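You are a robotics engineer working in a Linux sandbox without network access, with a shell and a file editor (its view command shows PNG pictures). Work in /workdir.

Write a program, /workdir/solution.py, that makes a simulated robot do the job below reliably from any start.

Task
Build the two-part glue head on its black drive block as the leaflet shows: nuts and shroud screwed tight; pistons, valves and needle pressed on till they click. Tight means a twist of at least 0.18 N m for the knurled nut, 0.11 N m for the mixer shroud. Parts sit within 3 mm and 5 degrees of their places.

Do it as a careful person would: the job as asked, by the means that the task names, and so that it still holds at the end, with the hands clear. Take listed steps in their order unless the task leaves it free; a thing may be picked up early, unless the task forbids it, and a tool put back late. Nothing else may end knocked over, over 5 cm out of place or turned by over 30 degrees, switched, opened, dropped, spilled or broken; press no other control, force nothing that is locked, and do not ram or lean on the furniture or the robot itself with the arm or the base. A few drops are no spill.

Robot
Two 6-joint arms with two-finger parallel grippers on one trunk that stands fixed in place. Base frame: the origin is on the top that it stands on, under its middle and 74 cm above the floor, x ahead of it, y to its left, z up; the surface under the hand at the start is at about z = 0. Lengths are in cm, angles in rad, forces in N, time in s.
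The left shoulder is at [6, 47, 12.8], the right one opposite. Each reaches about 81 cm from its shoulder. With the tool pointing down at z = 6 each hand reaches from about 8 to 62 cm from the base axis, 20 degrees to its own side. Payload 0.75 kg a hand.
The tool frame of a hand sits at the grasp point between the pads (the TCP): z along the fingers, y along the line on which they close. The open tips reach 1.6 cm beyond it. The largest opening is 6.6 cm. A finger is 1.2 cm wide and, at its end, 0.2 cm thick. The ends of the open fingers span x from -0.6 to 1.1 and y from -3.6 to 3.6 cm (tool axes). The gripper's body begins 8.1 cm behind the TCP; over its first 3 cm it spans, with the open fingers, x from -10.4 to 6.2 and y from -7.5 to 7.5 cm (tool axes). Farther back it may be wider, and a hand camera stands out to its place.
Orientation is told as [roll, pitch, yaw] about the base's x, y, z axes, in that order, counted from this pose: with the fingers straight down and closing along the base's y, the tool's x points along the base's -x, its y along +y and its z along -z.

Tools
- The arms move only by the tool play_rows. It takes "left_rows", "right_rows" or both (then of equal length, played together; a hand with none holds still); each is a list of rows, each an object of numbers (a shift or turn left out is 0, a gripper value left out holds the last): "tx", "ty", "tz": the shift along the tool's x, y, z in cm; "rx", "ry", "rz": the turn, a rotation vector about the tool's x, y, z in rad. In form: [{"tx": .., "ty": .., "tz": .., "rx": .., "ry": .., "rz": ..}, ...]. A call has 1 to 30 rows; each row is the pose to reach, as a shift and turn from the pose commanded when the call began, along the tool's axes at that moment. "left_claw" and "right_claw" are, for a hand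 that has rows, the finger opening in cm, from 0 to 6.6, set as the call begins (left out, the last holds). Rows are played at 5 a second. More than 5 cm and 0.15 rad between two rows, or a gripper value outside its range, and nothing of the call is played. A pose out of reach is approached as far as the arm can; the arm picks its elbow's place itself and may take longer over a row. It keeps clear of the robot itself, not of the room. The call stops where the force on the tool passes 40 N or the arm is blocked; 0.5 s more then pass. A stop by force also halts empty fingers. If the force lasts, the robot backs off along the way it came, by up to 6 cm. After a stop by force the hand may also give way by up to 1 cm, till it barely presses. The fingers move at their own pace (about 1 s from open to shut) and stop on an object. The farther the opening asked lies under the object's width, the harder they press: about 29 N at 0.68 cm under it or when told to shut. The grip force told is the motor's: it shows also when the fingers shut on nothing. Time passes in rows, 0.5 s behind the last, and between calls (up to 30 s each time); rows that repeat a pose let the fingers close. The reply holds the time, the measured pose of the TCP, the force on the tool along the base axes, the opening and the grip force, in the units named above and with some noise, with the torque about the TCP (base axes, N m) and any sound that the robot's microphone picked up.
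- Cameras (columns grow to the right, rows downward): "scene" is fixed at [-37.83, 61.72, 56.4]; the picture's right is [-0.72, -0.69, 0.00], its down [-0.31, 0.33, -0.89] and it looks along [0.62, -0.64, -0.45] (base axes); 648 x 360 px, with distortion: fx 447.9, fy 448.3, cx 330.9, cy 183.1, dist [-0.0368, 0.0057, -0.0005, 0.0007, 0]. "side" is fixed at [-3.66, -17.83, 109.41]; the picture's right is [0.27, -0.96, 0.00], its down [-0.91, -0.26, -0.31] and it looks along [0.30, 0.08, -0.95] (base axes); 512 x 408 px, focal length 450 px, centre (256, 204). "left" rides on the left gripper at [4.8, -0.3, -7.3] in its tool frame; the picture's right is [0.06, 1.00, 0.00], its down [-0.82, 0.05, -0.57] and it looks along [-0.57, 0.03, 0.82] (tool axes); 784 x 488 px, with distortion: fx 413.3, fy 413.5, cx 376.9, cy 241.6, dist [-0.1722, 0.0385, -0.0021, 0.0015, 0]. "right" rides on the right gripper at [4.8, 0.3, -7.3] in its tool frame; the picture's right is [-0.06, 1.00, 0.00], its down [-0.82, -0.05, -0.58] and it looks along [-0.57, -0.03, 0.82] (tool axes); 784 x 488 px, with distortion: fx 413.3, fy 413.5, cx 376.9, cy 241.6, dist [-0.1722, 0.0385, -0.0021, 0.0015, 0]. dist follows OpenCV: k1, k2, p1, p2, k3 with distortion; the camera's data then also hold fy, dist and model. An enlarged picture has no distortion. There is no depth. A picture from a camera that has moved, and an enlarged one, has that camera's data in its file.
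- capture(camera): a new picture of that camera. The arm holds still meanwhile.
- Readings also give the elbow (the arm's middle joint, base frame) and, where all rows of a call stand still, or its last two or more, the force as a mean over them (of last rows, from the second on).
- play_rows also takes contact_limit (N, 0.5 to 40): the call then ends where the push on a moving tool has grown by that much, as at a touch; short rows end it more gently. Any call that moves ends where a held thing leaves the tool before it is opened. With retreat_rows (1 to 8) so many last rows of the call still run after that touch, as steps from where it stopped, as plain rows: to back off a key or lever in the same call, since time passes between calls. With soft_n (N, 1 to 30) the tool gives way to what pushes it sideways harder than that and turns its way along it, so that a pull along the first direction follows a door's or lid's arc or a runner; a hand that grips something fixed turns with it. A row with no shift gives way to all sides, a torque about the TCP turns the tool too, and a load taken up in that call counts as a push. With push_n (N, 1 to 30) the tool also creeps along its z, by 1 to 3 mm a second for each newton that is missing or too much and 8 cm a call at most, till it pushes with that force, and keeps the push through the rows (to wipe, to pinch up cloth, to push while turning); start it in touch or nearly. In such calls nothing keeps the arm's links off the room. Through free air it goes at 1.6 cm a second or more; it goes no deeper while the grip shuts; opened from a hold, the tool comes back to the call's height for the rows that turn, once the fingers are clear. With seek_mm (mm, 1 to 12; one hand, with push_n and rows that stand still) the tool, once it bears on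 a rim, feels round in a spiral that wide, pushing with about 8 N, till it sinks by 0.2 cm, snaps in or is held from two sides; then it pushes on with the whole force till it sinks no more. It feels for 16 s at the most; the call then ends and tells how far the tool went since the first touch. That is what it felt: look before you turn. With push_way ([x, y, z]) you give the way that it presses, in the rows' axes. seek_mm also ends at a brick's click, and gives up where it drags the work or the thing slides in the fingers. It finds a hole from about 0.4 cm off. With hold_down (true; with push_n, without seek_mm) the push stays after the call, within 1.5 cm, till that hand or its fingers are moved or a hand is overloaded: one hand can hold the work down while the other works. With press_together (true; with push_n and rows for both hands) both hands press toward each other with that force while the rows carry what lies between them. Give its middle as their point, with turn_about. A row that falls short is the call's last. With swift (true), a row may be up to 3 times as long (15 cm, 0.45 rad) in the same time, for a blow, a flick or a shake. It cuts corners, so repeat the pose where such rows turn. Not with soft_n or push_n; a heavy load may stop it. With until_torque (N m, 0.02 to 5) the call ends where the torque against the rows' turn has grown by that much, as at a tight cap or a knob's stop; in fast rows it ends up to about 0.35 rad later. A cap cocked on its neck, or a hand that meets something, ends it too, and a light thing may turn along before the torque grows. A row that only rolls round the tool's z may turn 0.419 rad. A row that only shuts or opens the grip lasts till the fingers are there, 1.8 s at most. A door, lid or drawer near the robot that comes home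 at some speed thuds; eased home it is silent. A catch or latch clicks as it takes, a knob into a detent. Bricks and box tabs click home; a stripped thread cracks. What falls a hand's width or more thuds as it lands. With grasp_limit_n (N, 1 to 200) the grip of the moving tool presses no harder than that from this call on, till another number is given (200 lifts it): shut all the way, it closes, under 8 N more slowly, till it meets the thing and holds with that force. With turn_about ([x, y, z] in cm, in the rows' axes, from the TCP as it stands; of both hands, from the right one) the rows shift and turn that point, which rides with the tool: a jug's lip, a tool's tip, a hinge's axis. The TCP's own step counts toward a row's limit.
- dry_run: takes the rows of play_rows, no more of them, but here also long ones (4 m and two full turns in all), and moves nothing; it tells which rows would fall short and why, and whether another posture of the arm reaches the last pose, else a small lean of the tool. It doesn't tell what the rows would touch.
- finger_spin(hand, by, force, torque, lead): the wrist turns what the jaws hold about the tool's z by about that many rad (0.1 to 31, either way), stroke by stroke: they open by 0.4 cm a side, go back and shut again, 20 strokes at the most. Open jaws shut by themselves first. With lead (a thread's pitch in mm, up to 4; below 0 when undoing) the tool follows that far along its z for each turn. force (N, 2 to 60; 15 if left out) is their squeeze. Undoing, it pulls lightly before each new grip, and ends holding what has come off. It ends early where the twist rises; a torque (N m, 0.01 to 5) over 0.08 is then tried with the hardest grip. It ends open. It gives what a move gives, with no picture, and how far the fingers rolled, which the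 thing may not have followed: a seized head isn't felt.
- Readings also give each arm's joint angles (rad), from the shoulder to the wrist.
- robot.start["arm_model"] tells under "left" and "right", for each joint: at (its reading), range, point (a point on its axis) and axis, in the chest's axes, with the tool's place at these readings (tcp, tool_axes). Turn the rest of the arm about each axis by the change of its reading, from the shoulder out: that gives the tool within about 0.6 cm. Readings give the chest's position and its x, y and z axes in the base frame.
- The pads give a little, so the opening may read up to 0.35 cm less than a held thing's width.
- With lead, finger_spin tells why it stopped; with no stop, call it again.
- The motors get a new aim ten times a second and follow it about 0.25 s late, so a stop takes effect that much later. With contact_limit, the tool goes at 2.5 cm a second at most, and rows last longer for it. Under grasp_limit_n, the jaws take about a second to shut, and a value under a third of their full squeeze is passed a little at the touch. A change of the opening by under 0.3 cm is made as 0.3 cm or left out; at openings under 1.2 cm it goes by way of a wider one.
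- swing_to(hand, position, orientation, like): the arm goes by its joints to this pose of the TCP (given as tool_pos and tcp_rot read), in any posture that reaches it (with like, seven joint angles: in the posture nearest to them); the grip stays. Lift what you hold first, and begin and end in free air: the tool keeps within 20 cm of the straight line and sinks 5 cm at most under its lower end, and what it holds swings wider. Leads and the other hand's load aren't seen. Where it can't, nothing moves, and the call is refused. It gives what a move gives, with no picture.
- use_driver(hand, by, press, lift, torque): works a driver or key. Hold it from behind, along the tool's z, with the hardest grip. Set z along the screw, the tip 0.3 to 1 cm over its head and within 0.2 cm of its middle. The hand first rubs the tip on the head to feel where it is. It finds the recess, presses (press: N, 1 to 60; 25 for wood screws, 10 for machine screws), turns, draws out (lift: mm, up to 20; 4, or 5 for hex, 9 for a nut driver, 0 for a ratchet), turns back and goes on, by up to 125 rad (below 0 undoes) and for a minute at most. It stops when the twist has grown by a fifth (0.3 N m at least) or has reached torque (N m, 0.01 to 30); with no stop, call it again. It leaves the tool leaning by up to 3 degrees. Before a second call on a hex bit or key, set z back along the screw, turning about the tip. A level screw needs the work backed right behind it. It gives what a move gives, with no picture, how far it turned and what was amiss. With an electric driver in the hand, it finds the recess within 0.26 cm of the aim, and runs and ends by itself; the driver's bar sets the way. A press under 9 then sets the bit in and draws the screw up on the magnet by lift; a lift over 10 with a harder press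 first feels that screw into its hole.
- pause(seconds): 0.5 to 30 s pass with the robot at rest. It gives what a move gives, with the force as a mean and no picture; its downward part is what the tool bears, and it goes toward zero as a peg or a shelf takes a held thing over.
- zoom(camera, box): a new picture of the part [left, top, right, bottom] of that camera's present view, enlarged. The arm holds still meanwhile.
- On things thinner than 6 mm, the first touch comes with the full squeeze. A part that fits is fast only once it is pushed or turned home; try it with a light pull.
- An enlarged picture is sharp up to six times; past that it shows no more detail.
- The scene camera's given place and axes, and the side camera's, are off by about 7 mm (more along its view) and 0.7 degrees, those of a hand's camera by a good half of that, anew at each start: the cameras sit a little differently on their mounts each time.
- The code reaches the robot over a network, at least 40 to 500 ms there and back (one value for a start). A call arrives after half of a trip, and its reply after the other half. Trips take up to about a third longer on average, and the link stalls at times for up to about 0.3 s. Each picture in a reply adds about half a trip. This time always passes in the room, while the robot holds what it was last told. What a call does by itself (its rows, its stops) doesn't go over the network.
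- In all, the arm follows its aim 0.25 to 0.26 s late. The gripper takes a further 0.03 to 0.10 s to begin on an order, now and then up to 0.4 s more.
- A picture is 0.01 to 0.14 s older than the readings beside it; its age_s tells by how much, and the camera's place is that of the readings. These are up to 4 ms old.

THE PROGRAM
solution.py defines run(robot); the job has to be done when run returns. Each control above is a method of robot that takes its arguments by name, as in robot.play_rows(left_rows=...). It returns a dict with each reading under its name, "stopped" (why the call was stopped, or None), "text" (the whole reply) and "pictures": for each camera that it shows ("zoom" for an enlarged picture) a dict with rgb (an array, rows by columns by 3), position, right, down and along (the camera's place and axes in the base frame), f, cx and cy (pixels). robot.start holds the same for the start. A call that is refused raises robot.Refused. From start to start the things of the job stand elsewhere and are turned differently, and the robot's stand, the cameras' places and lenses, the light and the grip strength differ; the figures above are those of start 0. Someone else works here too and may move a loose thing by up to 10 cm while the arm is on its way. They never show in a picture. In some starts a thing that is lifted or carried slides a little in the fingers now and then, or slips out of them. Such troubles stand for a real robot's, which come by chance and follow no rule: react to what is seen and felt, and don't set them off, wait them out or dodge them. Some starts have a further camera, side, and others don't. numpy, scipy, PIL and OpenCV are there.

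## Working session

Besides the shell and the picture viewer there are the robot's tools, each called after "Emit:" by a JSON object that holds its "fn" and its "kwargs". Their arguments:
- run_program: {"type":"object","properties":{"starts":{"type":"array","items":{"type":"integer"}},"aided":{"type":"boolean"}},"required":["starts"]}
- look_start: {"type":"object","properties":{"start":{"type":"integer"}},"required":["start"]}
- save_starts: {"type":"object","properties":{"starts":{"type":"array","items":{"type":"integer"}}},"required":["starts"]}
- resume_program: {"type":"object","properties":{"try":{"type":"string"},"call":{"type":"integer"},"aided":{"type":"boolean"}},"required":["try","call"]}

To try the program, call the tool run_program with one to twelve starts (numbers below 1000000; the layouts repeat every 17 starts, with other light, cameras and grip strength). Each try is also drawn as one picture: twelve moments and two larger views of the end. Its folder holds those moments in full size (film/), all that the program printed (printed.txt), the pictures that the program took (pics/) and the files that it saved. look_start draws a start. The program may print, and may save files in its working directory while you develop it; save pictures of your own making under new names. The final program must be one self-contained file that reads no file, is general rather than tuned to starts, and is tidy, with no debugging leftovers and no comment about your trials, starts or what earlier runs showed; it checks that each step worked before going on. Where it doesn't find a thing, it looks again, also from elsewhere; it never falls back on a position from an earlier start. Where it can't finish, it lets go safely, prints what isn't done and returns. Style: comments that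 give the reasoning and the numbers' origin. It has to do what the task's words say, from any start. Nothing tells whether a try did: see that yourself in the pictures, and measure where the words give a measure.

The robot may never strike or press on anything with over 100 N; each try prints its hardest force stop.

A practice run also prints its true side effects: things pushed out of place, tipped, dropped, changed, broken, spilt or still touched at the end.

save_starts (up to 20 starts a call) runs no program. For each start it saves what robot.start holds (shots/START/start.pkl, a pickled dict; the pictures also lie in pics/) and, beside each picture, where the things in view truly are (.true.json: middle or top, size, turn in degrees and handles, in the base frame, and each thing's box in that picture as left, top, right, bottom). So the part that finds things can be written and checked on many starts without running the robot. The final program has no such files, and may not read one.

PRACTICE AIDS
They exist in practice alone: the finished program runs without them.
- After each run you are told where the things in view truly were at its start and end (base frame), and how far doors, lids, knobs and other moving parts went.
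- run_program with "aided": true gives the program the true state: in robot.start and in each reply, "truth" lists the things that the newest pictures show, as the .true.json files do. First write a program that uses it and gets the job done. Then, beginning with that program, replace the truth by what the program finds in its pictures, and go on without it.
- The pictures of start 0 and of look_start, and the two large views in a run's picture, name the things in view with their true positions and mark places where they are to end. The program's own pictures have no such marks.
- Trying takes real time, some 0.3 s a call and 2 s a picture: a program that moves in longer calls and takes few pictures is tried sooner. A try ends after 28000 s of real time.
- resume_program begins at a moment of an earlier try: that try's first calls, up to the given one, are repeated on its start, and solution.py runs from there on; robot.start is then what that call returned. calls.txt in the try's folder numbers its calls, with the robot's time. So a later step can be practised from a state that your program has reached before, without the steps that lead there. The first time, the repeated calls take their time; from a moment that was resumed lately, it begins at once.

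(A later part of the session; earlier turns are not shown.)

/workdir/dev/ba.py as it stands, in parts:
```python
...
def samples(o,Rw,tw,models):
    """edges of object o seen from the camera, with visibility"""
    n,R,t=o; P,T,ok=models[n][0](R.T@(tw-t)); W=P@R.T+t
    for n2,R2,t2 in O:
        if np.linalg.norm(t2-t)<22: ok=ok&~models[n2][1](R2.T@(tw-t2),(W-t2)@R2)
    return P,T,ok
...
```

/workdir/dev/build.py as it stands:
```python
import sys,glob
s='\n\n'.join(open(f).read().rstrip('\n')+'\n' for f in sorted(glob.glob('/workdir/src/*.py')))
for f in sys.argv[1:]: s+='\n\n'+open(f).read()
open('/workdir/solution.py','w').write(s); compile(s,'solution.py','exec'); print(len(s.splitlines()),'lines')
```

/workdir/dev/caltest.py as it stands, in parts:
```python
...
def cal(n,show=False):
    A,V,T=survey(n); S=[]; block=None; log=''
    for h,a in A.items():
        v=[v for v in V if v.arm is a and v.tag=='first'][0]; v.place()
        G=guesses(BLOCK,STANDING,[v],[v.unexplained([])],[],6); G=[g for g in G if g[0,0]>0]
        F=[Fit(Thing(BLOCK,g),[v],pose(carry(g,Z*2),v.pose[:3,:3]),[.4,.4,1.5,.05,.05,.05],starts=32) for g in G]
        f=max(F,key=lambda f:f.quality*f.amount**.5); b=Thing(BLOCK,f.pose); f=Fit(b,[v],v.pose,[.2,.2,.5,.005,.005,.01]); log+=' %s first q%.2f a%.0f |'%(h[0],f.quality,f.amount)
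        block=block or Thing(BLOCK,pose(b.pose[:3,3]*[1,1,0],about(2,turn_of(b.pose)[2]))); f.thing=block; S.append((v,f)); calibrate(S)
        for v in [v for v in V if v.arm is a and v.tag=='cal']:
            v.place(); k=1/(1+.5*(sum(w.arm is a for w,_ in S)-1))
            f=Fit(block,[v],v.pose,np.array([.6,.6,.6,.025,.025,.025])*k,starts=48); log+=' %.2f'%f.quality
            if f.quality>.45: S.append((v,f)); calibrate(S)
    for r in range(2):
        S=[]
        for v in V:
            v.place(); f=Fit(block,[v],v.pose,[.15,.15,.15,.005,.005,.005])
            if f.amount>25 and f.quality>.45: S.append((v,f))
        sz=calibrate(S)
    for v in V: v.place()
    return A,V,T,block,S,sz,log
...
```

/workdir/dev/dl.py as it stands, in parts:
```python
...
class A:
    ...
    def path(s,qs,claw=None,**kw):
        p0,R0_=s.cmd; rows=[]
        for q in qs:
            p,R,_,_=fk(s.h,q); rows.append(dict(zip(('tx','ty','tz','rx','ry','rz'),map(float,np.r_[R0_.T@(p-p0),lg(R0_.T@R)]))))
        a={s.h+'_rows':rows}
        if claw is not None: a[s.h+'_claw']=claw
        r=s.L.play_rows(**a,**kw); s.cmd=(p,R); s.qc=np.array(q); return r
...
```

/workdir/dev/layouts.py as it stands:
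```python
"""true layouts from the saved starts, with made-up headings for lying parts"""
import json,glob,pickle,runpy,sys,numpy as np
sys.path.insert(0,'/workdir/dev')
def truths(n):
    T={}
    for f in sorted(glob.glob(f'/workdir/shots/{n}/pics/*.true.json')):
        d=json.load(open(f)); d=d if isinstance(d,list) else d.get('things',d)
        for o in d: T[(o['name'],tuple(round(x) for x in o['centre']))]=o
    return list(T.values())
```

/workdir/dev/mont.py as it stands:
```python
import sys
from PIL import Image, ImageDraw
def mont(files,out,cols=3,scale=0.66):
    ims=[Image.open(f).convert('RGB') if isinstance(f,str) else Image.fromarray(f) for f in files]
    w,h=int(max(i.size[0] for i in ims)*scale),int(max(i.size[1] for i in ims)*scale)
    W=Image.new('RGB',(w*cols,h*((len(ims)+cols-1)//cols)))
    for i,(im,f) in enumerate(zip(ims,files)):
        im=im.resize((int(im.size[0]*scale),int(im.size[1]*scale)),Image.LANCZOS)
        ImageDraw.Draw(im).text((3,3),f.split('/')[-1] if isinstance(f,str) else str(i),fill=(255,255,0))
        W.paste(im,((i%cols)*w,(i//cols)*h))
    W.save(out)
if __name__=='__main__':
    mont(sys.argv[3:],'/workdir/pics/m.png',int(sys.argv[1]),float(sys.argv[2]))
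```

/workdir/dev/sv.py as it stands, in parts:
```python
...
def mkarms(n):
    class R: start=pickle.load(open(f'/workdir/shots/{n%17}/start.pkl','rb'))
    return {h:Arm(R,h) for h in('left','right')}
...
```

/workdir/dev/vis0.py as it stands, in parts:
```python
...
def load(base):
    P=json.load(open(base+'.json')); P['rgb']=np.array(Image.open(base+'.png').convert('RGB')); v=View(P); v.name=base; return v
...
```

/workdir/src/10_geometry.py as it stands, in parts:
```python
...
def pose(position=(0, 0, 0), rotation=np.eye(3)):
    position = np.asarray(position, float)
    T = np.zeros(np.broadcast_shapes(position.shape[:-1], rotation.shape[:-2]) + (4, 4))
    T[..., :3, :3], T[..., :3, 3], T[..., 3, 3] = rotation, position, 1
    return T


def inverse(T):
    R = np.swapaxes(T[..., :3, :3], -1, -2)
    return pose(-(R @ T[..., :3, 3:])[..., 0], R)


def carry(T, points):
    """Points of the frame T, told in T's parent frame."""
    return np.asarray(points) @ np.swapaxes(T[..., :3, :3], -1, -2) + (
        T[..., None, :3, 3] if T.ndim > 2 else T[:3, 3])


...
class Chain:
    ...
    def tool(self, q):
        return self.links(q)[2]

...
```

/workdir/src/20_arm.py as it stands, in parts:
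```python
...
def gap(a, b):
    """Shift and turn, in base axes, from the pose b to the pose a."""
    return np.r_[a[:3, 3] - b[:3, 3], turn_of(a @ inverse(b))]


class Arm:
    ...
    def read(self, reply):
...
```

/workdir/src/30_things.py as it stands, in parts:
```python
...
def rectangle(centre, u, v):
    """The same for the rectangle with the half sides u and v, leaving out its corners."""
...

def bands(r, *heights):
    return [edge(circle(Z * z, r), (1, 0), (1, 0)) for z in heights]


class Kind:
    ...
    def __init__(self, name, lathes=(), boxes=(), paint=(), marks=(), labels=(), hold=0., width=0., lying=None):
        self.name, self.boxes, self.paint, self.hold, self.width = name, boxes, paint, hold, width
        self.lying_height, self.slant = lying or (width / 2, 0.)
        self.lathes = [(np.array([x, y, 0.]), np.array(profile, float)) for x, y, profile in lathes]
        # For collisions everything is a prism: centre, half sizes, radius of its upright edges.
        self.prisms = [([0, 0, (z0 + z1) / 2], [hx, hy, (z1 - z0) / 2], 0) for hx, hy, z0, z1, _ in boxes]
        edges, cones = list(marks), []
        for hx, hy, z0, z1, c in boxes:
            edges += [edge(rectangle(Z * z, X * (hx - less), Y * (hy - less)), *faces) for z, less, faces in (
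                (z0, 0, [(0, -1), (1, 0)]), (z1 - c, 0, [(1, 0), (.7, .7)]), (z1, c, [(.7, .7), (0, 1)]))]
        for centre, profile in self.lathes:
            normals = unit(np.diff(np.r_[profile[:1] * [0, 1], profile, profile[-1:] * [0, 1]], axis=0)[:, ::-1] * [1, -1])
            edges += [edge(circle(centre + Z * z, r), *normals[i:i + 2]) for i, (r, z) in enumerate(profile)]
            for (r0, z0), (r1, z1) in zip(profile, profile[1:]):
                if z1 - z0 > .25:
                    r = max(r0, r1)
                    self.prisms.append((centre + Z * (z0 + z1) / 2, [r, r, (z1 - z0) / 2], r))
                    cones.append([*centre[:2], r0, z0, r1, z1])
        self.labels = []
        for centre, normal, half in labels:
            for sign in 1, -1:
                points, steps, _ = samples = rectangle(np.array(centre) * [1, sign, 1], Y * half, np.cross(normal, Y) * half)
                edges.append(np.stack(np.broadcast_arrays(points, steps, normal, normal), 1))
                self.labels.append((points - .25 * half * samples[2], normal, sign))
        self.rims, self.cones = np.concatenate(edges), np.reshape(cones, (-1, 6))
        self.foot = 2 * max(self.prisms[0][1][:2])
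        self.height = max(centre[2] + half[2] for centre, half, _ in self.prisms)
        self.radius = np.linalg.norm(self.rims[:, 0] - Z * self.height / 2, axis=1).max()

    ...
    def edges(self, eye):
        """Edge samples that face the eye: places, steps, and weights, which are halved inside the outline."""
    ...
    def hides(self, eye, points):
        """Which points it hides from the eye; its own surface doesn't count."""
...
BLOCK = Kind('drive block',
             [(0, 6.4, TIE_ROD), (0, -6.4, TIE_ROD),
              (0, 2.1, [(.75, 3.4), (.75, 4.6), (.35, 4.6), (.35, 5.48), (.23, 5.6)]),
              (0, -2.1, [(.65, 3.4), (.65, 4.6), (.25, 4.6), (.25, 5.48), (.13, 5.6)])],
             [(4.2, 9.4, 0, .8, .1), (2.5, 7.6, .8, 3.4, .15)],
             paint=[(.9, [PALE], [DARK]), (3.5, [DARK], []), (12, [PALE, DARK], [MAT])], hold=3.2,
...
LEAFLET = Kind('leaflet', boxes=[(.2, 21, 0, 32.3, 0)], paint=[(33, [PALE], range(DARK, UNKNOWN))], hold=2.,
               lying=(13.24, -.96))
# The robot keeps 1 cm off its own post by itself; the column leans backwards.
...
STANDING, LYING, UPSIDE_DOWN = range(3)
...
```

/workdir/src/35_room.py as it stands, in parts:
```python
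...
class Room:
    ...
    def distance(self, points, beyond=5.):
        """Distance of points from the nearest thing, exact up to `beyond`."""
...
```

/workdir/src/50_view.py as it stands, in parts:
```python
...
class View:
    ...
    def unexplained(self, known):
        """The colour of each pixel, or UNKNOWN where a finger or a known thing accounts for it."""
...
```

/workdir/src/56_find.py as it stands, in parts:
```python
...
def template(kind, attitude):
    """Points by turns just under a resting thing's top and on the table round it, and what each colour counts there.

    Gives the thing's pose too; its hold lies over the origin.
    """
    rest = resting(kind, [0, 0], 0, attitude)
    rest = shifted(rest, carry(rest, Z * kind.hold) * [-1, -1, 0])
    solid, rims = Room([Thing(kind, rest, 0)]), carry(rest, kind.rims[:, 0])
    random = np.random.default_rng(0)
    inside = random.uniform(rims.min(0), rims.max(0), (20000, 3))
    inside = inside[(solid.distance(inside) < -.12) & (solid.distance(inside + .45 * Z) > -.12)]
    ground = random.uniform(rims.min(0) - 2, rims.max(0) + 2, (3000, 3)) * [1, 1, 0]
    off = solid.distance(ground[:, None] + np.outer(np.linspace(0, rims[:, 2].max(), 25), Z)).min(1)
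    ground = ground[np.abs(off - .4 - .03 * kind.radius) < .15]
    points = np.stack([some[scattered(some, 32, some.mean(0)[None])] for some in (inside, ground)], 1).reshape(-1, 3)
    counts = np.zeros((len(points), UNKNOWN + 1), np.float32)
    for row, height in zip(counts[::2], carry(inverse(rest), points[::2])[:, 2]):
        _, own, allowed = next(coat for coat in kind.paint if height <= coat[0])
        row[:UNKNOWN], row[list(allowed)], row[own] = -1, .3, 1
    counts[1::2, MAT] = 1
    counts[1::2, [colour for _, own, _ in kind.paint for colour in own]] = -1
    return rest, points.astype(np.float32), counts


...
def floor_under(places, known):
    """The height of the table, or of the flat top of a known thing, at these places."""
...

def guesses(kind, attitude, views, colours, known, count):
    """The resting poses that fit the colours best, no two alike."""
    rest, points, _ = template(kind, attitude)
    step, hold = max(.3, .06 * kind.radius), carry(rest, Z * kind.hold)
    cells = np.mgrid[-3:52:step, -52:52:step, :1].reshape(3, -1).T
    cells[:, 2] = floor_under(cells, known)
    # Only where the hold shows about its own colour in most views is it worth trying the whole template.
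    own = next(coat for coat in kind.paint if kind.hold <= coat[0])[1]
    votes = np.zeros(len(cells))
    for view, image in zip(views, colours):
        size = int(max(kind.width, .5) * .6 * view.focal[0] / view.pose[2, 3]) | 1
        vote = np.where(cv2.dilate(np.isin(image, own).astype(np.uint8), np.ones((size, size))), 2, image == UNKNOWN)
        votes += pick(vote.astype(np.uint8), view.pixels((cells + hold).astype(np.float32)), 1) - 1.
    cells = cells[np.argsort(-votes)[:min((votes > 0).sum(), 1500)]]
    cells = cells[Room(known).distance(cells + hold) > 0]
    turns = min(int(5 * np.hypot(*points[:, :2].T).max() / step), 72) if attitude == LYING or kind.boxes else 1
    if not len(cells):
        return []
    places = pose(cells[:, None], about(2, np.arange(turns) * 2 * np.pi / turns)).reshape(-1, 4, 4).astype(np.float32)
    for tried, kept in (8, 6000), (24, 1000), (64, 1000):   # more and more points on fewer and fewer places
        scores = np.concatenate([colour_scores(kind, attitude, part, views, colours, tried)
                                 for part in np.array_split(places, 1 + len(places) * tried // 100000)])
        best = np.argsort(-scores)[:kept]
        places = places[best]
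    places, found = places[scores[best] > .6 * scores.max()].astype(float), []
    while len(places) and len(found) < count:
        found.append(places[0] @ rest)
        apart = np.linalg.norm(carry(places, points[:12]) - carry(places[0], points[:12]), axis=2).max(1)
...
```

```bash
cd /workdir && python3 - <<'E'
import re
def sub(f,a,b):
    s=open(f).read(); assert s.count(a)==1,(f,a,s.count(a)); open(f,'w').write(s.replace(a,b))
f='src/30_things.py'
sub(f,'''def bands(r, *heights):''','''def flat_edge(samples, normal):
    """Edge samples of something printed on a flat face."""
    return np.stack(np.broadcast_arrays(*samples[:2], normal, normal), 1)


def bands(r, *heights):''')
sub(f,'''                points, steps, _ = samples = rectangle(np.array(centre) * [1, sign, 1], Y * half, np.cross(normal, Y) * half)
                edges.append(np.stack(np.broadcast_arrays(points, steps, normal, normal), 1))
                self.labels.append((points - .25 * half * samples[2], normal, sign))''','''                frame = rectangle(np.array(centre) * [1, sign, 1], Y * half, np.cross(normal, Y) * half)
                edges.append(flat_edge(frame, normal))
                self.labels.append((frame[0] - .25 * half * frame[2], normal, sign))''')
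sub(f,'''               lying=(13.24, -.96))''','''               marks=[flat_edge(rectangle([-.2, 0, 16.15], Y * 21, Z * 16.15), -X)], lying=(13.24, -.96))''')
f='src/56_find.py'
sub(f,'''    ground = random.uniform(rims.min(0) - 2, rims.max(0) + 2, (3000, 3)) * [1, 1, 0]
    off = solid.distance(ground[:, None] + np.outer(np.linspace(0, rims[:, 2].max(), 25), Z)).min(1)
    ground = ground[np.abs(off - .4 - .03 * kind.radius) < .15]''','''    ground = random.uniform(rims.min(0) - 2, rims.max(0) + 2, (6000, 3)) * [1, 1, 0]
    off = solid.distance(ground[:, None] + np.outer(np.linspace(0, min(rims[:, 2].max(), 5), 15), Z)).min(1)
    ground = ground[np.abs(off - .4 - .03 * kind.radius) < .15]
    ground = ground[~kind.hides(carry(inverse(rest), 500 * Z), carry(inverse(rest), ground))]''')
sub(f,'''def guesses(kind, attitude, views, colours, known, count):''','''def guesses(kind, attitude, views, colours, known, count, table=0.):''')
sub(f,'''    cells[:, 2] = floor_under(cells, known)''','''    cells[:, 2] = table + floor_under(cells, known)''')
sub(f,'''min((votes > 0).sum(), 1500)]]''','''min((votes > 0).sum(), 4000)]]''')
sub(f,'''(8, 6000), (24, 1000), (64, 1000)''','''(12, 8000), (32, 1000), (64, 1000)''')
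f='dev/caltest.py'
sub(f,'''G=guesses(BLOCK,STANDING,[v],[v.unexplained([])],[],6); G=[g for g in G if g[0,0]>0]''','''G=[g for z in(0,-3,3) for g in guesses(BLOCK,STANDING,[v],[v.unexplained([])],[],4,z) if g[0,0]>0]''')
E
cd dev; export OMP_NUM_THREADS=1; python3 build.py && python3 caltest.py 0 1 2 3 4 5 6 7 8 9 10 11 | cut -c1-170 && (python3 findtest.py 0 1 2 3 4 5 > /tmp/f1 & python3 findtest.py 6 7 8 9 10 11 >/tmp/f2; wait; cat /tmp/f1 /tmp/f2)
```

```text
1158 lines
0 4.5s  l first q0.70 a211 | 0.61 0.56 0.61 0.60 0.56 0.63 r first q0.71 a196 | 0.64 0.62 0.60 0.62 0.53 0.67 
  block [25.13 -3.17] -0.77 n 22 q 0.61 misfit [1.58 2.99 3.8 ]
1 4.2s  l first q0.80 a222 | 0.66 0.65 0.67 0.60 0.64 0.68 r first q0.68 a191 | 0.66 0.65 0.65 0.65 0.64 0.66 
  block [25.07  6.94] -0.30 n 20 q 0.66 misfit [1.16 2.45 2.63]
2 4.7s  l first q0.74 a193 | 0.62 0.63 0.70 0.55 0.61 0.63 r first q0.75 a211 | 0.66 0.71 0.68 0.71 0.73 0.69 
  block [19.06  2.13] -0.41 n 22 q 0.65 misfit [0.77 1.51 1.58]
3 4.5s  l first q0.72 a209 | 0.63 0.55 0.58 0.59 0.56 0.61 r first q0.67 a183 | 0.61 0.61 0.60 0.55 0.64 0.58 
  block [24.75 -2.96] 0.77 n 23 q 0.60 misfit [0.98 2.43 2.63]
4 4.1s  l first q0.66 a213 | 0.61 0.53 0.57 0.57 0.53 0.56 r first q0.64 a200 | 0.58 0.56 0.54 0.55 0.51 0.59 
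  block [23.83 -3.13] -0.06 n 23 q 0.57 misfit [1.27 2.39 3.37]
5 3.6s  l first q0.77 a218 | 0.66 0.64 0.62 0.63 0.59 0.65 r first q0.67 a188 | 0.71 0.63 0.64 0.63 0.64 0.65 
  block [24.44  6.54] -1.22 n 20 q 0.65 misfit [1.35 3.21 3.95]
6 3.9s  l first q0.59 a198 | 0.55 0.55 0.56 0.52 0.52 0.55 r first q0.78 a171 | 0.65 0.63 0.70 0.69 0.54 0.65 
  block [19.8  -7.92] 0.03 n 22 q 0.61 misfit [1.37 2.88 3.64]
7 4.1s  l first q0.65 a189 | 0.59 0.57 0.53 0.53 0.56 0.59 r first q0.71 a202 | 0.64 0.66 0.61 0.63 0.64 0.63 
  block [20.27  1.98] -0.30 n 23 q 0.60 misfit [1.29 2.26 2.38]
8 4.4s  l first q0.68 a225 | 0.61 0.58 0.59 0.60 0.56 0.57 r first q0.67 a199 | 0.56 0.58 0.56 0.58 0.48 0.63 
  block [24.24 -2.86] -0.06 n 22 q 0.59 misfit [1.24 1.96 3.4 ]
9 4.2s  l first q0.71 a185 | 0.63 0.60 0.59 0.65 0.58 0.71 r first q0.69 a220 | 0.59 0.61 0.59 0.61 0.56 0.61 
  block [19.54  1.89] 0.11 n 20 q 0.61 misfit [1.04 1.64 1.77]
10 4.3s  l first q0.71 a223 | 0.61 0.60 0.55 0.58 0.48 0.55 r first q0.61 a177 | 0.51 0.58 0.60 0.59 0.57 0.57 
  block [25.    7.45] 0.80 n 20 q 0.58 misfit [1.23 2.83 3.92]
11 4.1s  l first q0.70 a191 | 0.60 0.51 0.61 0.59 0.53 0.60 r first q0.74 a210 | 0.60 0.59 0.67 0.63 0.69 0.67 
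  block [19.18 -3.13] 0.17 n 22 q 0.60 misfit [0.94 1.64 2.81]
0 20s  leaf 0.2/0 c0.9 q0.7 m0.2; peg  0.1/0 c0.9 q0.6 m9.0; mani 0.1/0 c0.9 q0.6 m0.7; resi 0.2/0 c0.9 q0.6 m0.5; hard 0.1/0 c0.9 q0.7 m0.7; knur 0.2/0 c0.9 q0.6 m0.7; knur 0.2/0 c0.8 q0.6 m0.1; chec 0.1/2 c0.8 q0.6 m1.0; chec 0.2/4 c0.7 q0.6 m0.4; shro !!0.1/101 c0.9 q0.5 m0.3; larg 0.1/0 c0.8 q0.6 m0.3; smal 0.1/0 c0.8 q0.6 m0.2; tube !!33.6/93 c0.8 q0.4 m0.0; dosi !!1.1/148 c0.7 q0.4 m0.1;
1 18s  leaf 1.0/0 c0.8 q0.7 m0.8; peg  0.1/0 c1.0 q0.7 m9.0; mani 0.1/0 c0.8 q0.7 m0.8; resi 0.1/0 c0.8 q0.6 m0.6; hard 0.1/0 c0.9 q0.7 m0.7; knur 0.1/0 c0.9 q0.8 m0.3; knur 0.2/0 c0.9 q0.8 m0.3; chec 0.2/5 c0.8 q0.6 m0.8; chec 0.2/5 c0.7 q0.6 m0.4; shro !!0.1/95 c0.9 q0.5 m0.3; larg 0.1/0 c0.9 q0.7 m0.4; smal 0.2/0 c0.8 q0.7 m0.2; tube 0.1/0 c0.9 q0.7 m0.3; dosi 0.1/3 c0.9 q0.6 m0.3;
2 20s  leaf 0.2/0 c0.9 q0.8 m0.2; peg  0.1/0 c0.9 q0.7 m9.0; mani 0.1/0 c0.9 q0.7 m0.7; resi 0.1/0 c0.9 q0.6 m0.4; hard 0.1/0 c0.8 q0.7 m0.7; knur 0.1/0 c0.9 q0.8 m0.3; knur 0.2/0 c0.8 q0.8 m0.2; chec 0.2/2 c0.8 q0.6 m0.9; chec 0.1/4 c0.7 q0.6 m0.8; shro !!0.0/82 c0.9 q0.5 m0.2; larg 0.1/0 c0.9 q0.7 m0.4; smal 0.2/0 c0.9 q0.7 m0.3; tube 0.1/0 c0.9 q0.7 m0.4; dosi 0.1/2 c0.9 q0.7 m0.3;
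3 17s  leaf 0.1/0 c0.9 q0.8 m0.2; peg  0.1/0 c0.9 q0.7 m9.0; mani 0.2/0 c0.9 q0.6 m0.7; resi 0.1/0 c0.9 q0.6 m0.6; hard 0.0/0 c0.9 q0.7 m0.7; knur 0.1/0 c0.9 q0.7 m0.3; knur 0.1/0 c0.8 q0.7 m0.2; chec 0.1/5 c0.8 q0.6 m0.8; chec 0.1/8 c0.8 q0.6 m0.5; shro !!0.1/130 c0.9 q0.5 m0.3; larg 0.1/0 c0.9 q0.7 m0.4; smal 0.1/0 c0.8 q0.6 m0.2; tube 0.1/0 c0.6 q0.6 m0.1; dosi 0.1/3 c0.8 q0.7 m0.2;
4 17s  leaf 0.3/0 c0.9 q0.8 m0.2; peg  0.1/0 c0.9 q0.7 m9.0; mani 0.2/0 c0.9 q0.6 m0.7; resi 0.1/0 c0.9 q0.6 m0.5; hard 0.1/0 c0.9 q0.6 m0.7; knur 0.1/0 c0.6 q0.8 m9.0; knur 0.1/0 c0.8 q0.7 m0.2; chec 0.1/3 c0.7 q0.6 m0.7; chec 0.4/11 c0.8 q0.5 m0.2; shro !!0.2/110 c0.8 q0.4 m0.3; larg 0.1/0 c0.8 q0.6 m0.4; smal 0.1/0 c0.8 q0.7 m0.2; tube 0.0/0 c0.9 q0.7 m0.3; dosi 0.3/2 c0.8 q0.6 m0.3;
5 17s  leaf 0.3/0 c0.9 q0.6 m0.4; peg  0.2/0 c1.0 q0.6 m9.0; mani 0.1/0 c0.9 q0.7 m0.6; resi 0.1/0 c0.9 q0.6 m0.5; hard 0.2/0 c0.9 q0.6 m0.8; knur 0.1/0 c0.8 q0.7 m0.2; knur 0.0/0 c0.9 q0.6 m0.2; chec 0.2/2 c0.7 q0.6 m0.7; chec 0.1/1 c0.7 q0.6 m0.9; shro !!0.2/100 c0.9 q0.5 m0.2; larg 0.1/0 c0.8 q0.6 m0.3; smal 0.1/0 c0.8 q0.6 m0.2; tube 0.1/0 c0.9 q0.6 m0.3; dosi 0.1/2 c0.9 q0.6 m0.3;
6 20s  leaf 0.2/0 c0.9 q0.8 m0.2; peg  0.1/0 c0.9 q0.7 m9.0; mani 0.1/0 c0.9 q0.6 m0.8; resi 0.1/0 c0.9 q0.6 m0.6; hard 0.1/0 c0.9 q0.7 m0.6; knur 0.1/0 c0.9 q0.7 m9.0; knur 0.1/0 c0.9 q0.7 m0.3; chec 0.1/4 c0.7 q0.6 m0.7; chec 0.2/7 c0.8 q0.6 m1.1; shro !!0.1/93 c1.0 q0.4 m0.3; larg 0.0/0 c0.9 q0.6 m0.4; smal 0.1/0 c0.8 q0.7 m0.2; tube 0.1/0 c0.9 q0.6 m0.3; dosi 0.1/4 c0.9 q0.6 m0.3;
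7 21s  leaf 0.3/0 c0.9 q0.8 m0.3; peg  0.1/0 c0.9 q0.7 m9.0; mani 0.2/0 c0.7 q0.6 m0.6; resi 0.2/0 c0.9 q0.5 m0.3; hard 0.2/0 c0.8 q0.7 m0.6; knur 0.1/0 c0.9 q0.6 m0.3; knur 0.1/0 c0.9 q0.6 m0.2; chec 0.2/6 c0.7 q0.7 m0.7; chec 0.1/3 c0.7 q0.6 m0.9; shro !!0.1/159 c0.9 q0.5 m0.3; larg 0.2/0 c0.8 q0.6 m0.3; smal 0.0/0 c0.8 q0.6 m0.1; tube 0.1/0 c0.9 q0.6 m0.2; dosi 0.1/1 c0.8 q0.7 m0.3;
8 18s  leaf 0.2/0 c0.9 q0.8 m0.3; peg  0.1/0 c0.9 q0.7 m9.0; mani 0.2/0 c0.9 q0.7 m0.7; resi 0.1/0 c0.9 q0.6 m0.5; hard 0.1/0 c0.8 q0.6 m0.5; knur 0.1/0 c0.8 q0.7 m9.0; knur 0.0/0 c0.8 q0.7 m0.2; chec 0.3/6 c0.7 q0.6 m0.8; chec 0.2/6 c0.8 q0.6 m0.8; shro !!0.1/170 c0.9 q0.4 m0.3; larg 0.1/0 c0.8 q0.6 m0.3; smal 0.0/0 c0.9 q0.6 m0.2; tube 0.1/0 c0.9 q0.6 m0.3; dosi 0.1/3 c0.8 q0.6 m0.2;
9 19s  leaf 0.2/0 c0.9 q0.8 m0.2; peg  0.1/0 c0.9 q0.7 m9.0; mani 0.2/0 c0.9 q0.7 m0.8; resi 0.1/0 c0.9 q0.6 m0.5; hard 0.1/0 c0.9 q0.7 m0.7; knur 0.1/0 c0.8 q0.8 m0.3; knur 0.0/0 c0.8 q0.7 m0.2; chec 0.2/4 c0.7 q0.7 m0.8; chec 0.2/5 c0.7 q0.5 m0.8; shro !!0.2/68 c0.9 q0.5 m0.2; larg 0.0/0 c0.9 q0.7 m0.4; smal 0.1/0 c0.8 q0.7 m0.3; tube 0.1/0 c0.9 q0.6 m0.3; dosi 0.1/2 c0.9 q0.6 m0.4;
10 17s  leaf 0.2/0 c0.9 q0.8 m0.1; peg  0.1/0 c0.9 q0.6 m9.0; mani 0.1/0 c0.8 q0.6 m0.8; resi 0.0/0 c0.8 q0.6 m0.6; hard 0.1/0 c0.8 q0.6 m0.5; knur 0.1/0 c0.9 q0.7 m0.3; knur 0.2/0 c0.8 q0.4 m0.1; chec 0.2/1 c0.8 q0.6 m0.9; chec 0.2/3 c0.7 q0.5 m0.7; shro !!0.2/110 c0.8 q0.4 m0.2; larg 0.0/0 c0.8 q0.6 m0.4; smal 0.1/0 c0.9 q0.6 m0.2; tube 0.1/0 c0.8 q0.5 m0.2; dosi 0.2/2 c0.6 q0.5 m0.2;
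11 19s  leaf 0.2/0 c0.9 q0.8 m0.2; peg  0.1/0 c0.9 q0.7 m9.0; mani 0.2/0 c0.9 q0.7 m0.7; resi 0.1/0 c0.8 q0.6 m0.5; hard 0.1/0 c0.8 q0.7 m0.7; knur 0.1/0 c0.8 q0.7 m0.2; knur 0.0/0 c0.9 q0.6 m0.1; chec 0.2/5 c0.6 q0.6 m0.6; chec 0.2/1 c0.6 q0.6 m0.8; shro !!0.1/87 c0.9 q0.5 m0.3; larg 0.0/0 c0.9 q0.7 m0.3; smal 0.1/0 c0.9 q0.7 m0.2; tube 0.2/0 c0.8 q0.5 m0.2; dosi 0.1/1 c0.9 q0.6 m0.3;
```

```bash
cd /workdir && cat dev/plantest.py | head -40; python3 - <<'E'
import pickle,glob,collections
c=collections.Counter()
for f in glob.glob('/workdir/runs/0[12]*_start1/log.pkl'):
    for n,k,d in pickle.load(open(f,'rb')):
        for l in d.get('text','').split('\n'):
            if 'heard' in l or 'stopped' in l: c[l[:150]]+=1
        if 'heard' in d.get('text',''): keys=list(d)
print(c,keys)
L=pickle.load(open('/workdir/runs/021_start1/log.pkl','rb'))
print([d['truth'][:2] for n,k,d in L if d.get('truth')][3])
E
sed -n '/gripped mixer shroud/,$p' runs/021_start1/printed.txt | cut -c1-130
```

```text
import sys,time; sys.path.insert(0,'/workdir/dev')
from layouts import *
sys.path.insert(0,'/workdir'); sys.dont_write_bytecode=True
from solution import *
np.set_printoptions(precision=1,suppress=True,linewidth=200)
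KINDS={k.name:k for k in(LARGE_PISTON,SMALL_PISTON,RESIN_BARREL,HARDENER_BARREL,MANIFOLD,NUT,VALVE,MIXER,SHROUD,NEEDLE)}
STEPS=[(LARGE_PISTON,2.1,4.6,1),(SMALL_PISTON,-2.1,4.6,1),(RESIN_BARREL,2.1,3.4,3),(HARDENER_BARREL,-2.1,3.4,3),(MANIFOLD,0,7.9,3.2),(NUT,6.4,10.4,1.2),(NUT,-6.4,10.4,1.2),(VALVE,2.9,9.4,1),(VALVE,-2.9,9.4,1),(MIXER,0,12.96,.94),(SHROUD,0,12.13,7.6),(NEEDLE,0,18.8,.9)]
def world(n,rng=None):
    b=pickle.load(open('/workdir/dev/blocks.pkl','rb'))[n]; B=np.array([min((14.5,19.5,24.5),key=lambda x:abs(x-b[0])),np.clip(b[1],-8,7),0])
    things=[Thing(BLOCK,pose(B)),Thing(POST,pose())]; parts=[]
    for o in truths(n):
        c=np.array(o['centre']); yaw=np.radians(o['yaw'])
        if o['name']=='leaflet': things.append(Thing(LEAFLET,pose([c[0],c[1],0],about(2,yaw+np.pi/2))@pose([-9.65,0,0],about(1,LEAFLET_SLOPE)),1.))
        if o['name']=='peg board': things.append(Thing(PEG_BOARD,pose([c[0],c[1],0],about(2,yaw+np.pi/2))))
        if o['name'] in KINDS:
            k=KINDS[o['name']]; ly=o['tilt']>30
            T=resting(k,c[:2],(yaw+np.pi if rng is None else rng.random()*6.28) if ly else yaw+np.pi/2,ly); T[2,3]+=max(0,c[2]-carry(T,Z*k.height/2)[2]); parts.append(Thing(k,T))
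    return B,things,parts


def desc(c):
    G=c.grasp; lean=np.degrees(np.arccos(-G.pose[2,2]))*np.sign(G.pose[2,0]+1e-9)
    return '%s%d%s(%.1f,%.1f)%s'%(c.arm.side[0].upper(),round(lean),'*' if G.makeshift else '',*c.c,'' if c.to_seat else '>' if c.goal[2,2]>.7 else '~') if np.isfinite(c.cost) else 'FAIL'
if __name__=='__main__':
  for n in map(int,sys.argv[1:]):
    class R: start=pickle.load(open(f'/workdir/shots/{n}/start.pkl','rb'))
    arms=[Arm(R,'left'),Arm(R,'right')]; B,things,parts=world(n); out=[]; t0=time.time(); todo=[]
    for kind,y,z,entry in STEPS:
        seatp=pose(B+[0,y,z]); todo.append((min((p for p in parts if p.kind is kind and p not in [t[0] for t in todo]),key=lambda p:np.linalg.norm(p.middle-seatp[:3,3])),seatp,entry))
    for i,(p,seatp,entry) in enumerate(todo):
        kind=p.kind; built=[Thing(q.kind,s) for q,s,_ in todo[:i]]; G=proper_grasps(kind)
        then,bare=(Station(arms,Room(t),G,kind,p.pose).costs.min() for t in(things+built,things))
        if i and (then>bare+3 or then>8):
            now=things+[o for o in parts if o is not p]
            c=Carry(arms,Room(now),kind,p.pose,seatp,entry+1.3,Room(now+built)); out.append('EARLY '+kind.name.split()[-1][:4]+':'+desc(c))
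            if np.isfinite(c.cost): p.pose=c.goal
    for p,seatp,entry in todo:
        kind=p.kind; s=kind.name.split()[-1][:4]+':'; room=Room(things+[o for o in parts if o is not p])
        for k in range(5):
            c=Carry(arms,room,kind,p.pose,seatp,entry+1.3); s+=desc(c); p.pose=c.goal
Counter({'heard: snap': 5, 'stopped in row 19 (left hand): the held thing left the tool; the commanded pose is now the measured one': 1, 'stopped in row 2 (left hand): the force on the tool passed its limit at 42 N (the readings are from after the stop); the commanded pose is now the mea': 1, 'stopped in row 4 (left hand): the force on the tool passed its limit at 43 N (the readings are from after the stop); the commanded pose is now the mea': 1, 'stopped in row 4 (left hand): the force on the tool passed its limit at 45 N (the readings are from after the stop); the commanded pose is now the mea': 1, 'stopped in row 10 (right hand): the torque grew by the amount asked; the commanded pose is now the measured one': 1, 'stopped in row 15 (left hand): the torque grew by the amount asked; the commanded pose is now the measured one': 1}) ['stopped', 'text', 'clock', 'left_tool_pos', 'left_tcp_rot', 'left_contact_force', 'left_mean force', 'left_torque', 'left_opening', 'left_grip_force', 'left_joint angles', 'left_elbow', 'right_tool_pos', 'right_tcp_rot', 'right_contact_force', 'right_mean force', 'right_torque', 'right_opening', 'right_grip_force', 'right_joint angles', 'right_elbow', "left joints allow a turn about the tool's z of", 'chest position', 'chest axes', 'heard', 'truth', 'pictures', 'wall']
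[{'name': 'resin barrel', 'centre': [24.5, 9.1, 5.9], 'size': [3.6, 3.6, 5.0], 'yaw': 86.0, 'tilt': 0, 'foot_top_z': [3.4, 8.4]}, {'name': 'hardener barrel', 'centre': [24.5, 4.9, 5.9], 'size': [2.8, 2.8, 5.0], 'yaw': -38.0, 'tilt': 0, 'foot_top_z': [3.4, 8.4]}]
173 gripped mixer shroud left lean 68 [-0.01 -0.02  0.12] F [ 0.8 -3.1  3.6] op 2.08 
  fix [ 0.37 -0.01  0.23] tilt 1 yaw 46.0
179 entry(3) [ 0.   -0.01  6.66] F [-2.3  2.1  1.4] op 2.06 
180 down [ 0.01 -0.14  0.26] F [ 2.  -0.5  4. ] op 2.06 
181 3 [ 0.04 -0.16  0.97] F [-8.4  7.3  0.8] op 2.06 
  end mixer shroud [0.   0.   0.57] 0 46.0
192 at [-0.07  0.04 -0.07] F [  6.1 -10.7   2.1] op 3.17 
194 fwd tq -0.040 lag 0.073 q6 -2.75 [ 0.11  0.04 -0.11] 2.08 15.3 91.0 0 
197 fwd tq -0.060 lag 0.065 q6 -2.75 [0.08 0.09 0.  ] 2.08 15.2 151.0 0 
200 fwd tq -0.042 lag 0.146 q6 -2.74 [0.05 0.1  0.01] 2.08 15.1 -148.0 0 
203 fwd tq 0.111 lag -0.000 q6 -0.66 [0.21 0.1  0.07] 2.09 15.0 59.0 0 stopped in row 15 (left hand): the torque grew by the amoun
204 relaxed [0.21 0.1  0.08] F [ 3.6 -8.4 -3.6] op 2.06 
free tq -0.041 lag 0.252 [0.21 0.06 0.45]
  tq -0.157 lag 0.359 q6 1.368 [0.18 0.01 0.47] 57.0 
  tq -0.243 lag 0.443 q6 1.316 [0.18 0.01 0.47] 55.0 
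  end mixer shroud [0.   0.   0.07] 0 55.0
224 gripped dosing needle left lean 68 [0.1  0.38 0.15] F [-6.1  5.8 13.3] op 1.13 
  fix [ 0.19 -0.13 -0.01] tilt 1 yaw -25.0
230 entry(2) [0.02 0.04 0.78] F [-1.   0.5  3.5] op 1.13 
231 down [ 0.02 -0.03  0.36] F [-3.7  3.2  4.6] op 1.13 
233 4 [ 0.03 -0.03  0.66] F [-4.2  4.9  3.9] op 1.13 
234 8 [ 0.07 -0.09  0.49] F [-1.4  3.   9.3] op 1.13 
235 12 [ 0.07 -0.12  0.02] F [-0.8  6.1 13.6] op 1.13 heard: snap
  end dosing needle [0.   0.1  0.15] 0 -25.0
```

```bash
cd /workdir/dev && cat > /tmp/t4.py <<'E'
import sys; sys.path.insert(0,'/workdir/dev')
from sv import *
np.set_printoptions(precision=3)
G=[]
for n in range(17):
    A=mkarms(n); st=A['left'].reply
    for h,a in A.items():
        p=st['pictures'][h]; C=pose(p['position'],Rotation.from_matrix(np.column_stack([p[k] for k in('right','down','along')])).as_matrix())
        G.append(gap(inverse(a.chain.tool(a.q))@C,a.told_mount))
    if n<17: print(n,[np.round(st[h+'_tool_pos']) for h in A],end='; ')
print(np.abs(G).max(0))
for n,k,d in pickle.load(open('/workdir/runs/021_start1/log.pkl','rb')):
    if 'heard' in d.get('text',''): print(repr(d['heard']),d['stopped'])
print([d.get('heard','-') for n,k,d in pickle.load(open('/workdir/runs/021_start1/log.pkl','rb'))][:5])
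E
python3 /tmp/t4.py
```

```text
0 [array([31., 37., 26.]), array([ 30., -47.,  32.])]; 1 [array([31., 34., 31.]), array([ 30., -47.,  32.])]; 2 [array([29., 30., 34.]), array([ 30., -47.,  33.])]; 3 [array([32., 14., 26.]), array([ 33., -13.,  26.])]; 4 [array([26., 13., 30.]), array([ 32., -14.,  26.])]; 5 [array([28., 31., 36.]), array([ 30., -47.,  33.])]; 6 [array([34., 25., 26.]), array([ 33., -11.,  26.])]; 7 [array([33., 12., 26.]), array([ 33., -13.,  26.])]; 8 [array([33., 12., 26.]), array([ 31., -17.,  26.])]; 9 [array([32., 15., 26.]), array([ 30., -18.,  26.])]; 10 [array([29., 30., 34.]), array([29., -2., 26.])]; 11 [array([40., 47., 26.]), array([ 32., -26.,  26.])]; 12 [array([29., 21., 30.]), array([34., -9., 26.])]; 13 [array([34.,  9., 26.]), array([ 30., -18.,  26.])]; 14 [array([28.,  5., 26.]), array([ 29., -20.,  29.])]; 15 [array([32., 14., 26.]), array([27., -9., 29.])]; 16 [array([34., 10., 26.]), array([ 30., -19.,  26.])]; [0.363 0.107 0.173 0.004 0.004 0.002]
'snap' None
['-', '-', '-', '-', '-']
```

```bash
cd /workdir/dev && cat >> /tmp/t4.py <<'E'
print(np.array(G).reshape(17,12))
E
python3 /tmp/t4.py | tail -17; cat ../start0/pics/000_left.json | head -c 700
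```

```text
[[-0.042 -0.075 -0.013 -0.    -0.001  0.001  0.016  0.017  0.004 -0.    -0.002  0.   ]
 [-0.009 -0.03  -0.023 -0.    -0.002 -0.001  0.038  0.018  0.013 -0.    -0.001 -0.001]
 [ 0.11  -0.024 -0.022  0.    -0.004  0.001 -0.016  0.012  0.029 -0.001 -0.003  0.001]
 [ 0.062  0.076 -0.034  0.    -0.003  0.     0.029 -0.016  0.009 -0.    -0.003  0.001]
 [ 0.11  -0.039 -0.037 -0.    -0.    -0.    -0.024  0.024  0.001 -0.001 -0.001  0.001]
 [ 0.061 -0.053  0.035  0.    -0.002 -0.     0.04   0.02   0.019  0.    -0.002  0.   ]
 [-0.022  0.057  0.015 -0.001 -0.001 -0.001  0.019 -0.02   0.01  -0.001 -0.002  0.   ]
 [ 0.085 -0.029 -0.009 -0.002 -0.001 -0.    -0.029 -0.019  0.014 -0.002  0.     0.001]
 [-0.01  -0.074  0.004 -0.    -0.001 -0.     0.02   0.006  0.004 -0.001 -0.002  0.   ]
 [ 0.363  0.02   0.173 -0.001 -0.001 -0.     0.006 -0.031 -0.022 -0.002 -0.001  0.001]
 [-0.053  0.107 -0.02   0.001 -0.004 -0.     0.01  -0.02  -0.009  0.001 -0.003  0.001]
 [-0.035  0.081  0.004 -0.004 -0.002 -0.001  0.018 -0.013  0.015 -0.002 -0.003 -0.001]
 [-0.026  0.097 -0.028  0.    -0.003 -0.002  0.01  -0.012 -0.001 -0.    -0.002  0.   ]
 [-0.047  0.021 -0.021  0.    -0.002  0.     0.034 -0.023 -0.007 -0.002 -0.003  0.   ]
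 [ 0.081  0.074 -0.026  0.    -0.002 -0.002  0.015 -0.015  0.003 -0.001 -0.003 -0.   ]
 [ 0.057 -0.048 -0.018  0.    -0.002 -0.001  0.027 -0.003  0.032 -0.001 -0.001 -0.   ]
 [-0.072 -0.014 -0.049  0.    -0.002 -0.001  0.058 -0.006  0.008  0.001 -0.002 -0.   ]]
{"position": [26.18, 36.33, 33.77], "right": [-0.0567, 0.9983, 0.0066], "down": [0.8222, 0.0429, 0.5675], "along": [0.5663, 0.0376, -0.8233], "f": 413.3, "cx": 376.9, "cy": 241.6, "fy": 413.5, "dist": [-0.1722, 0.0385, -0.0021, 0.0015, 0], "model": "radial", "age_s": 0.115}
```

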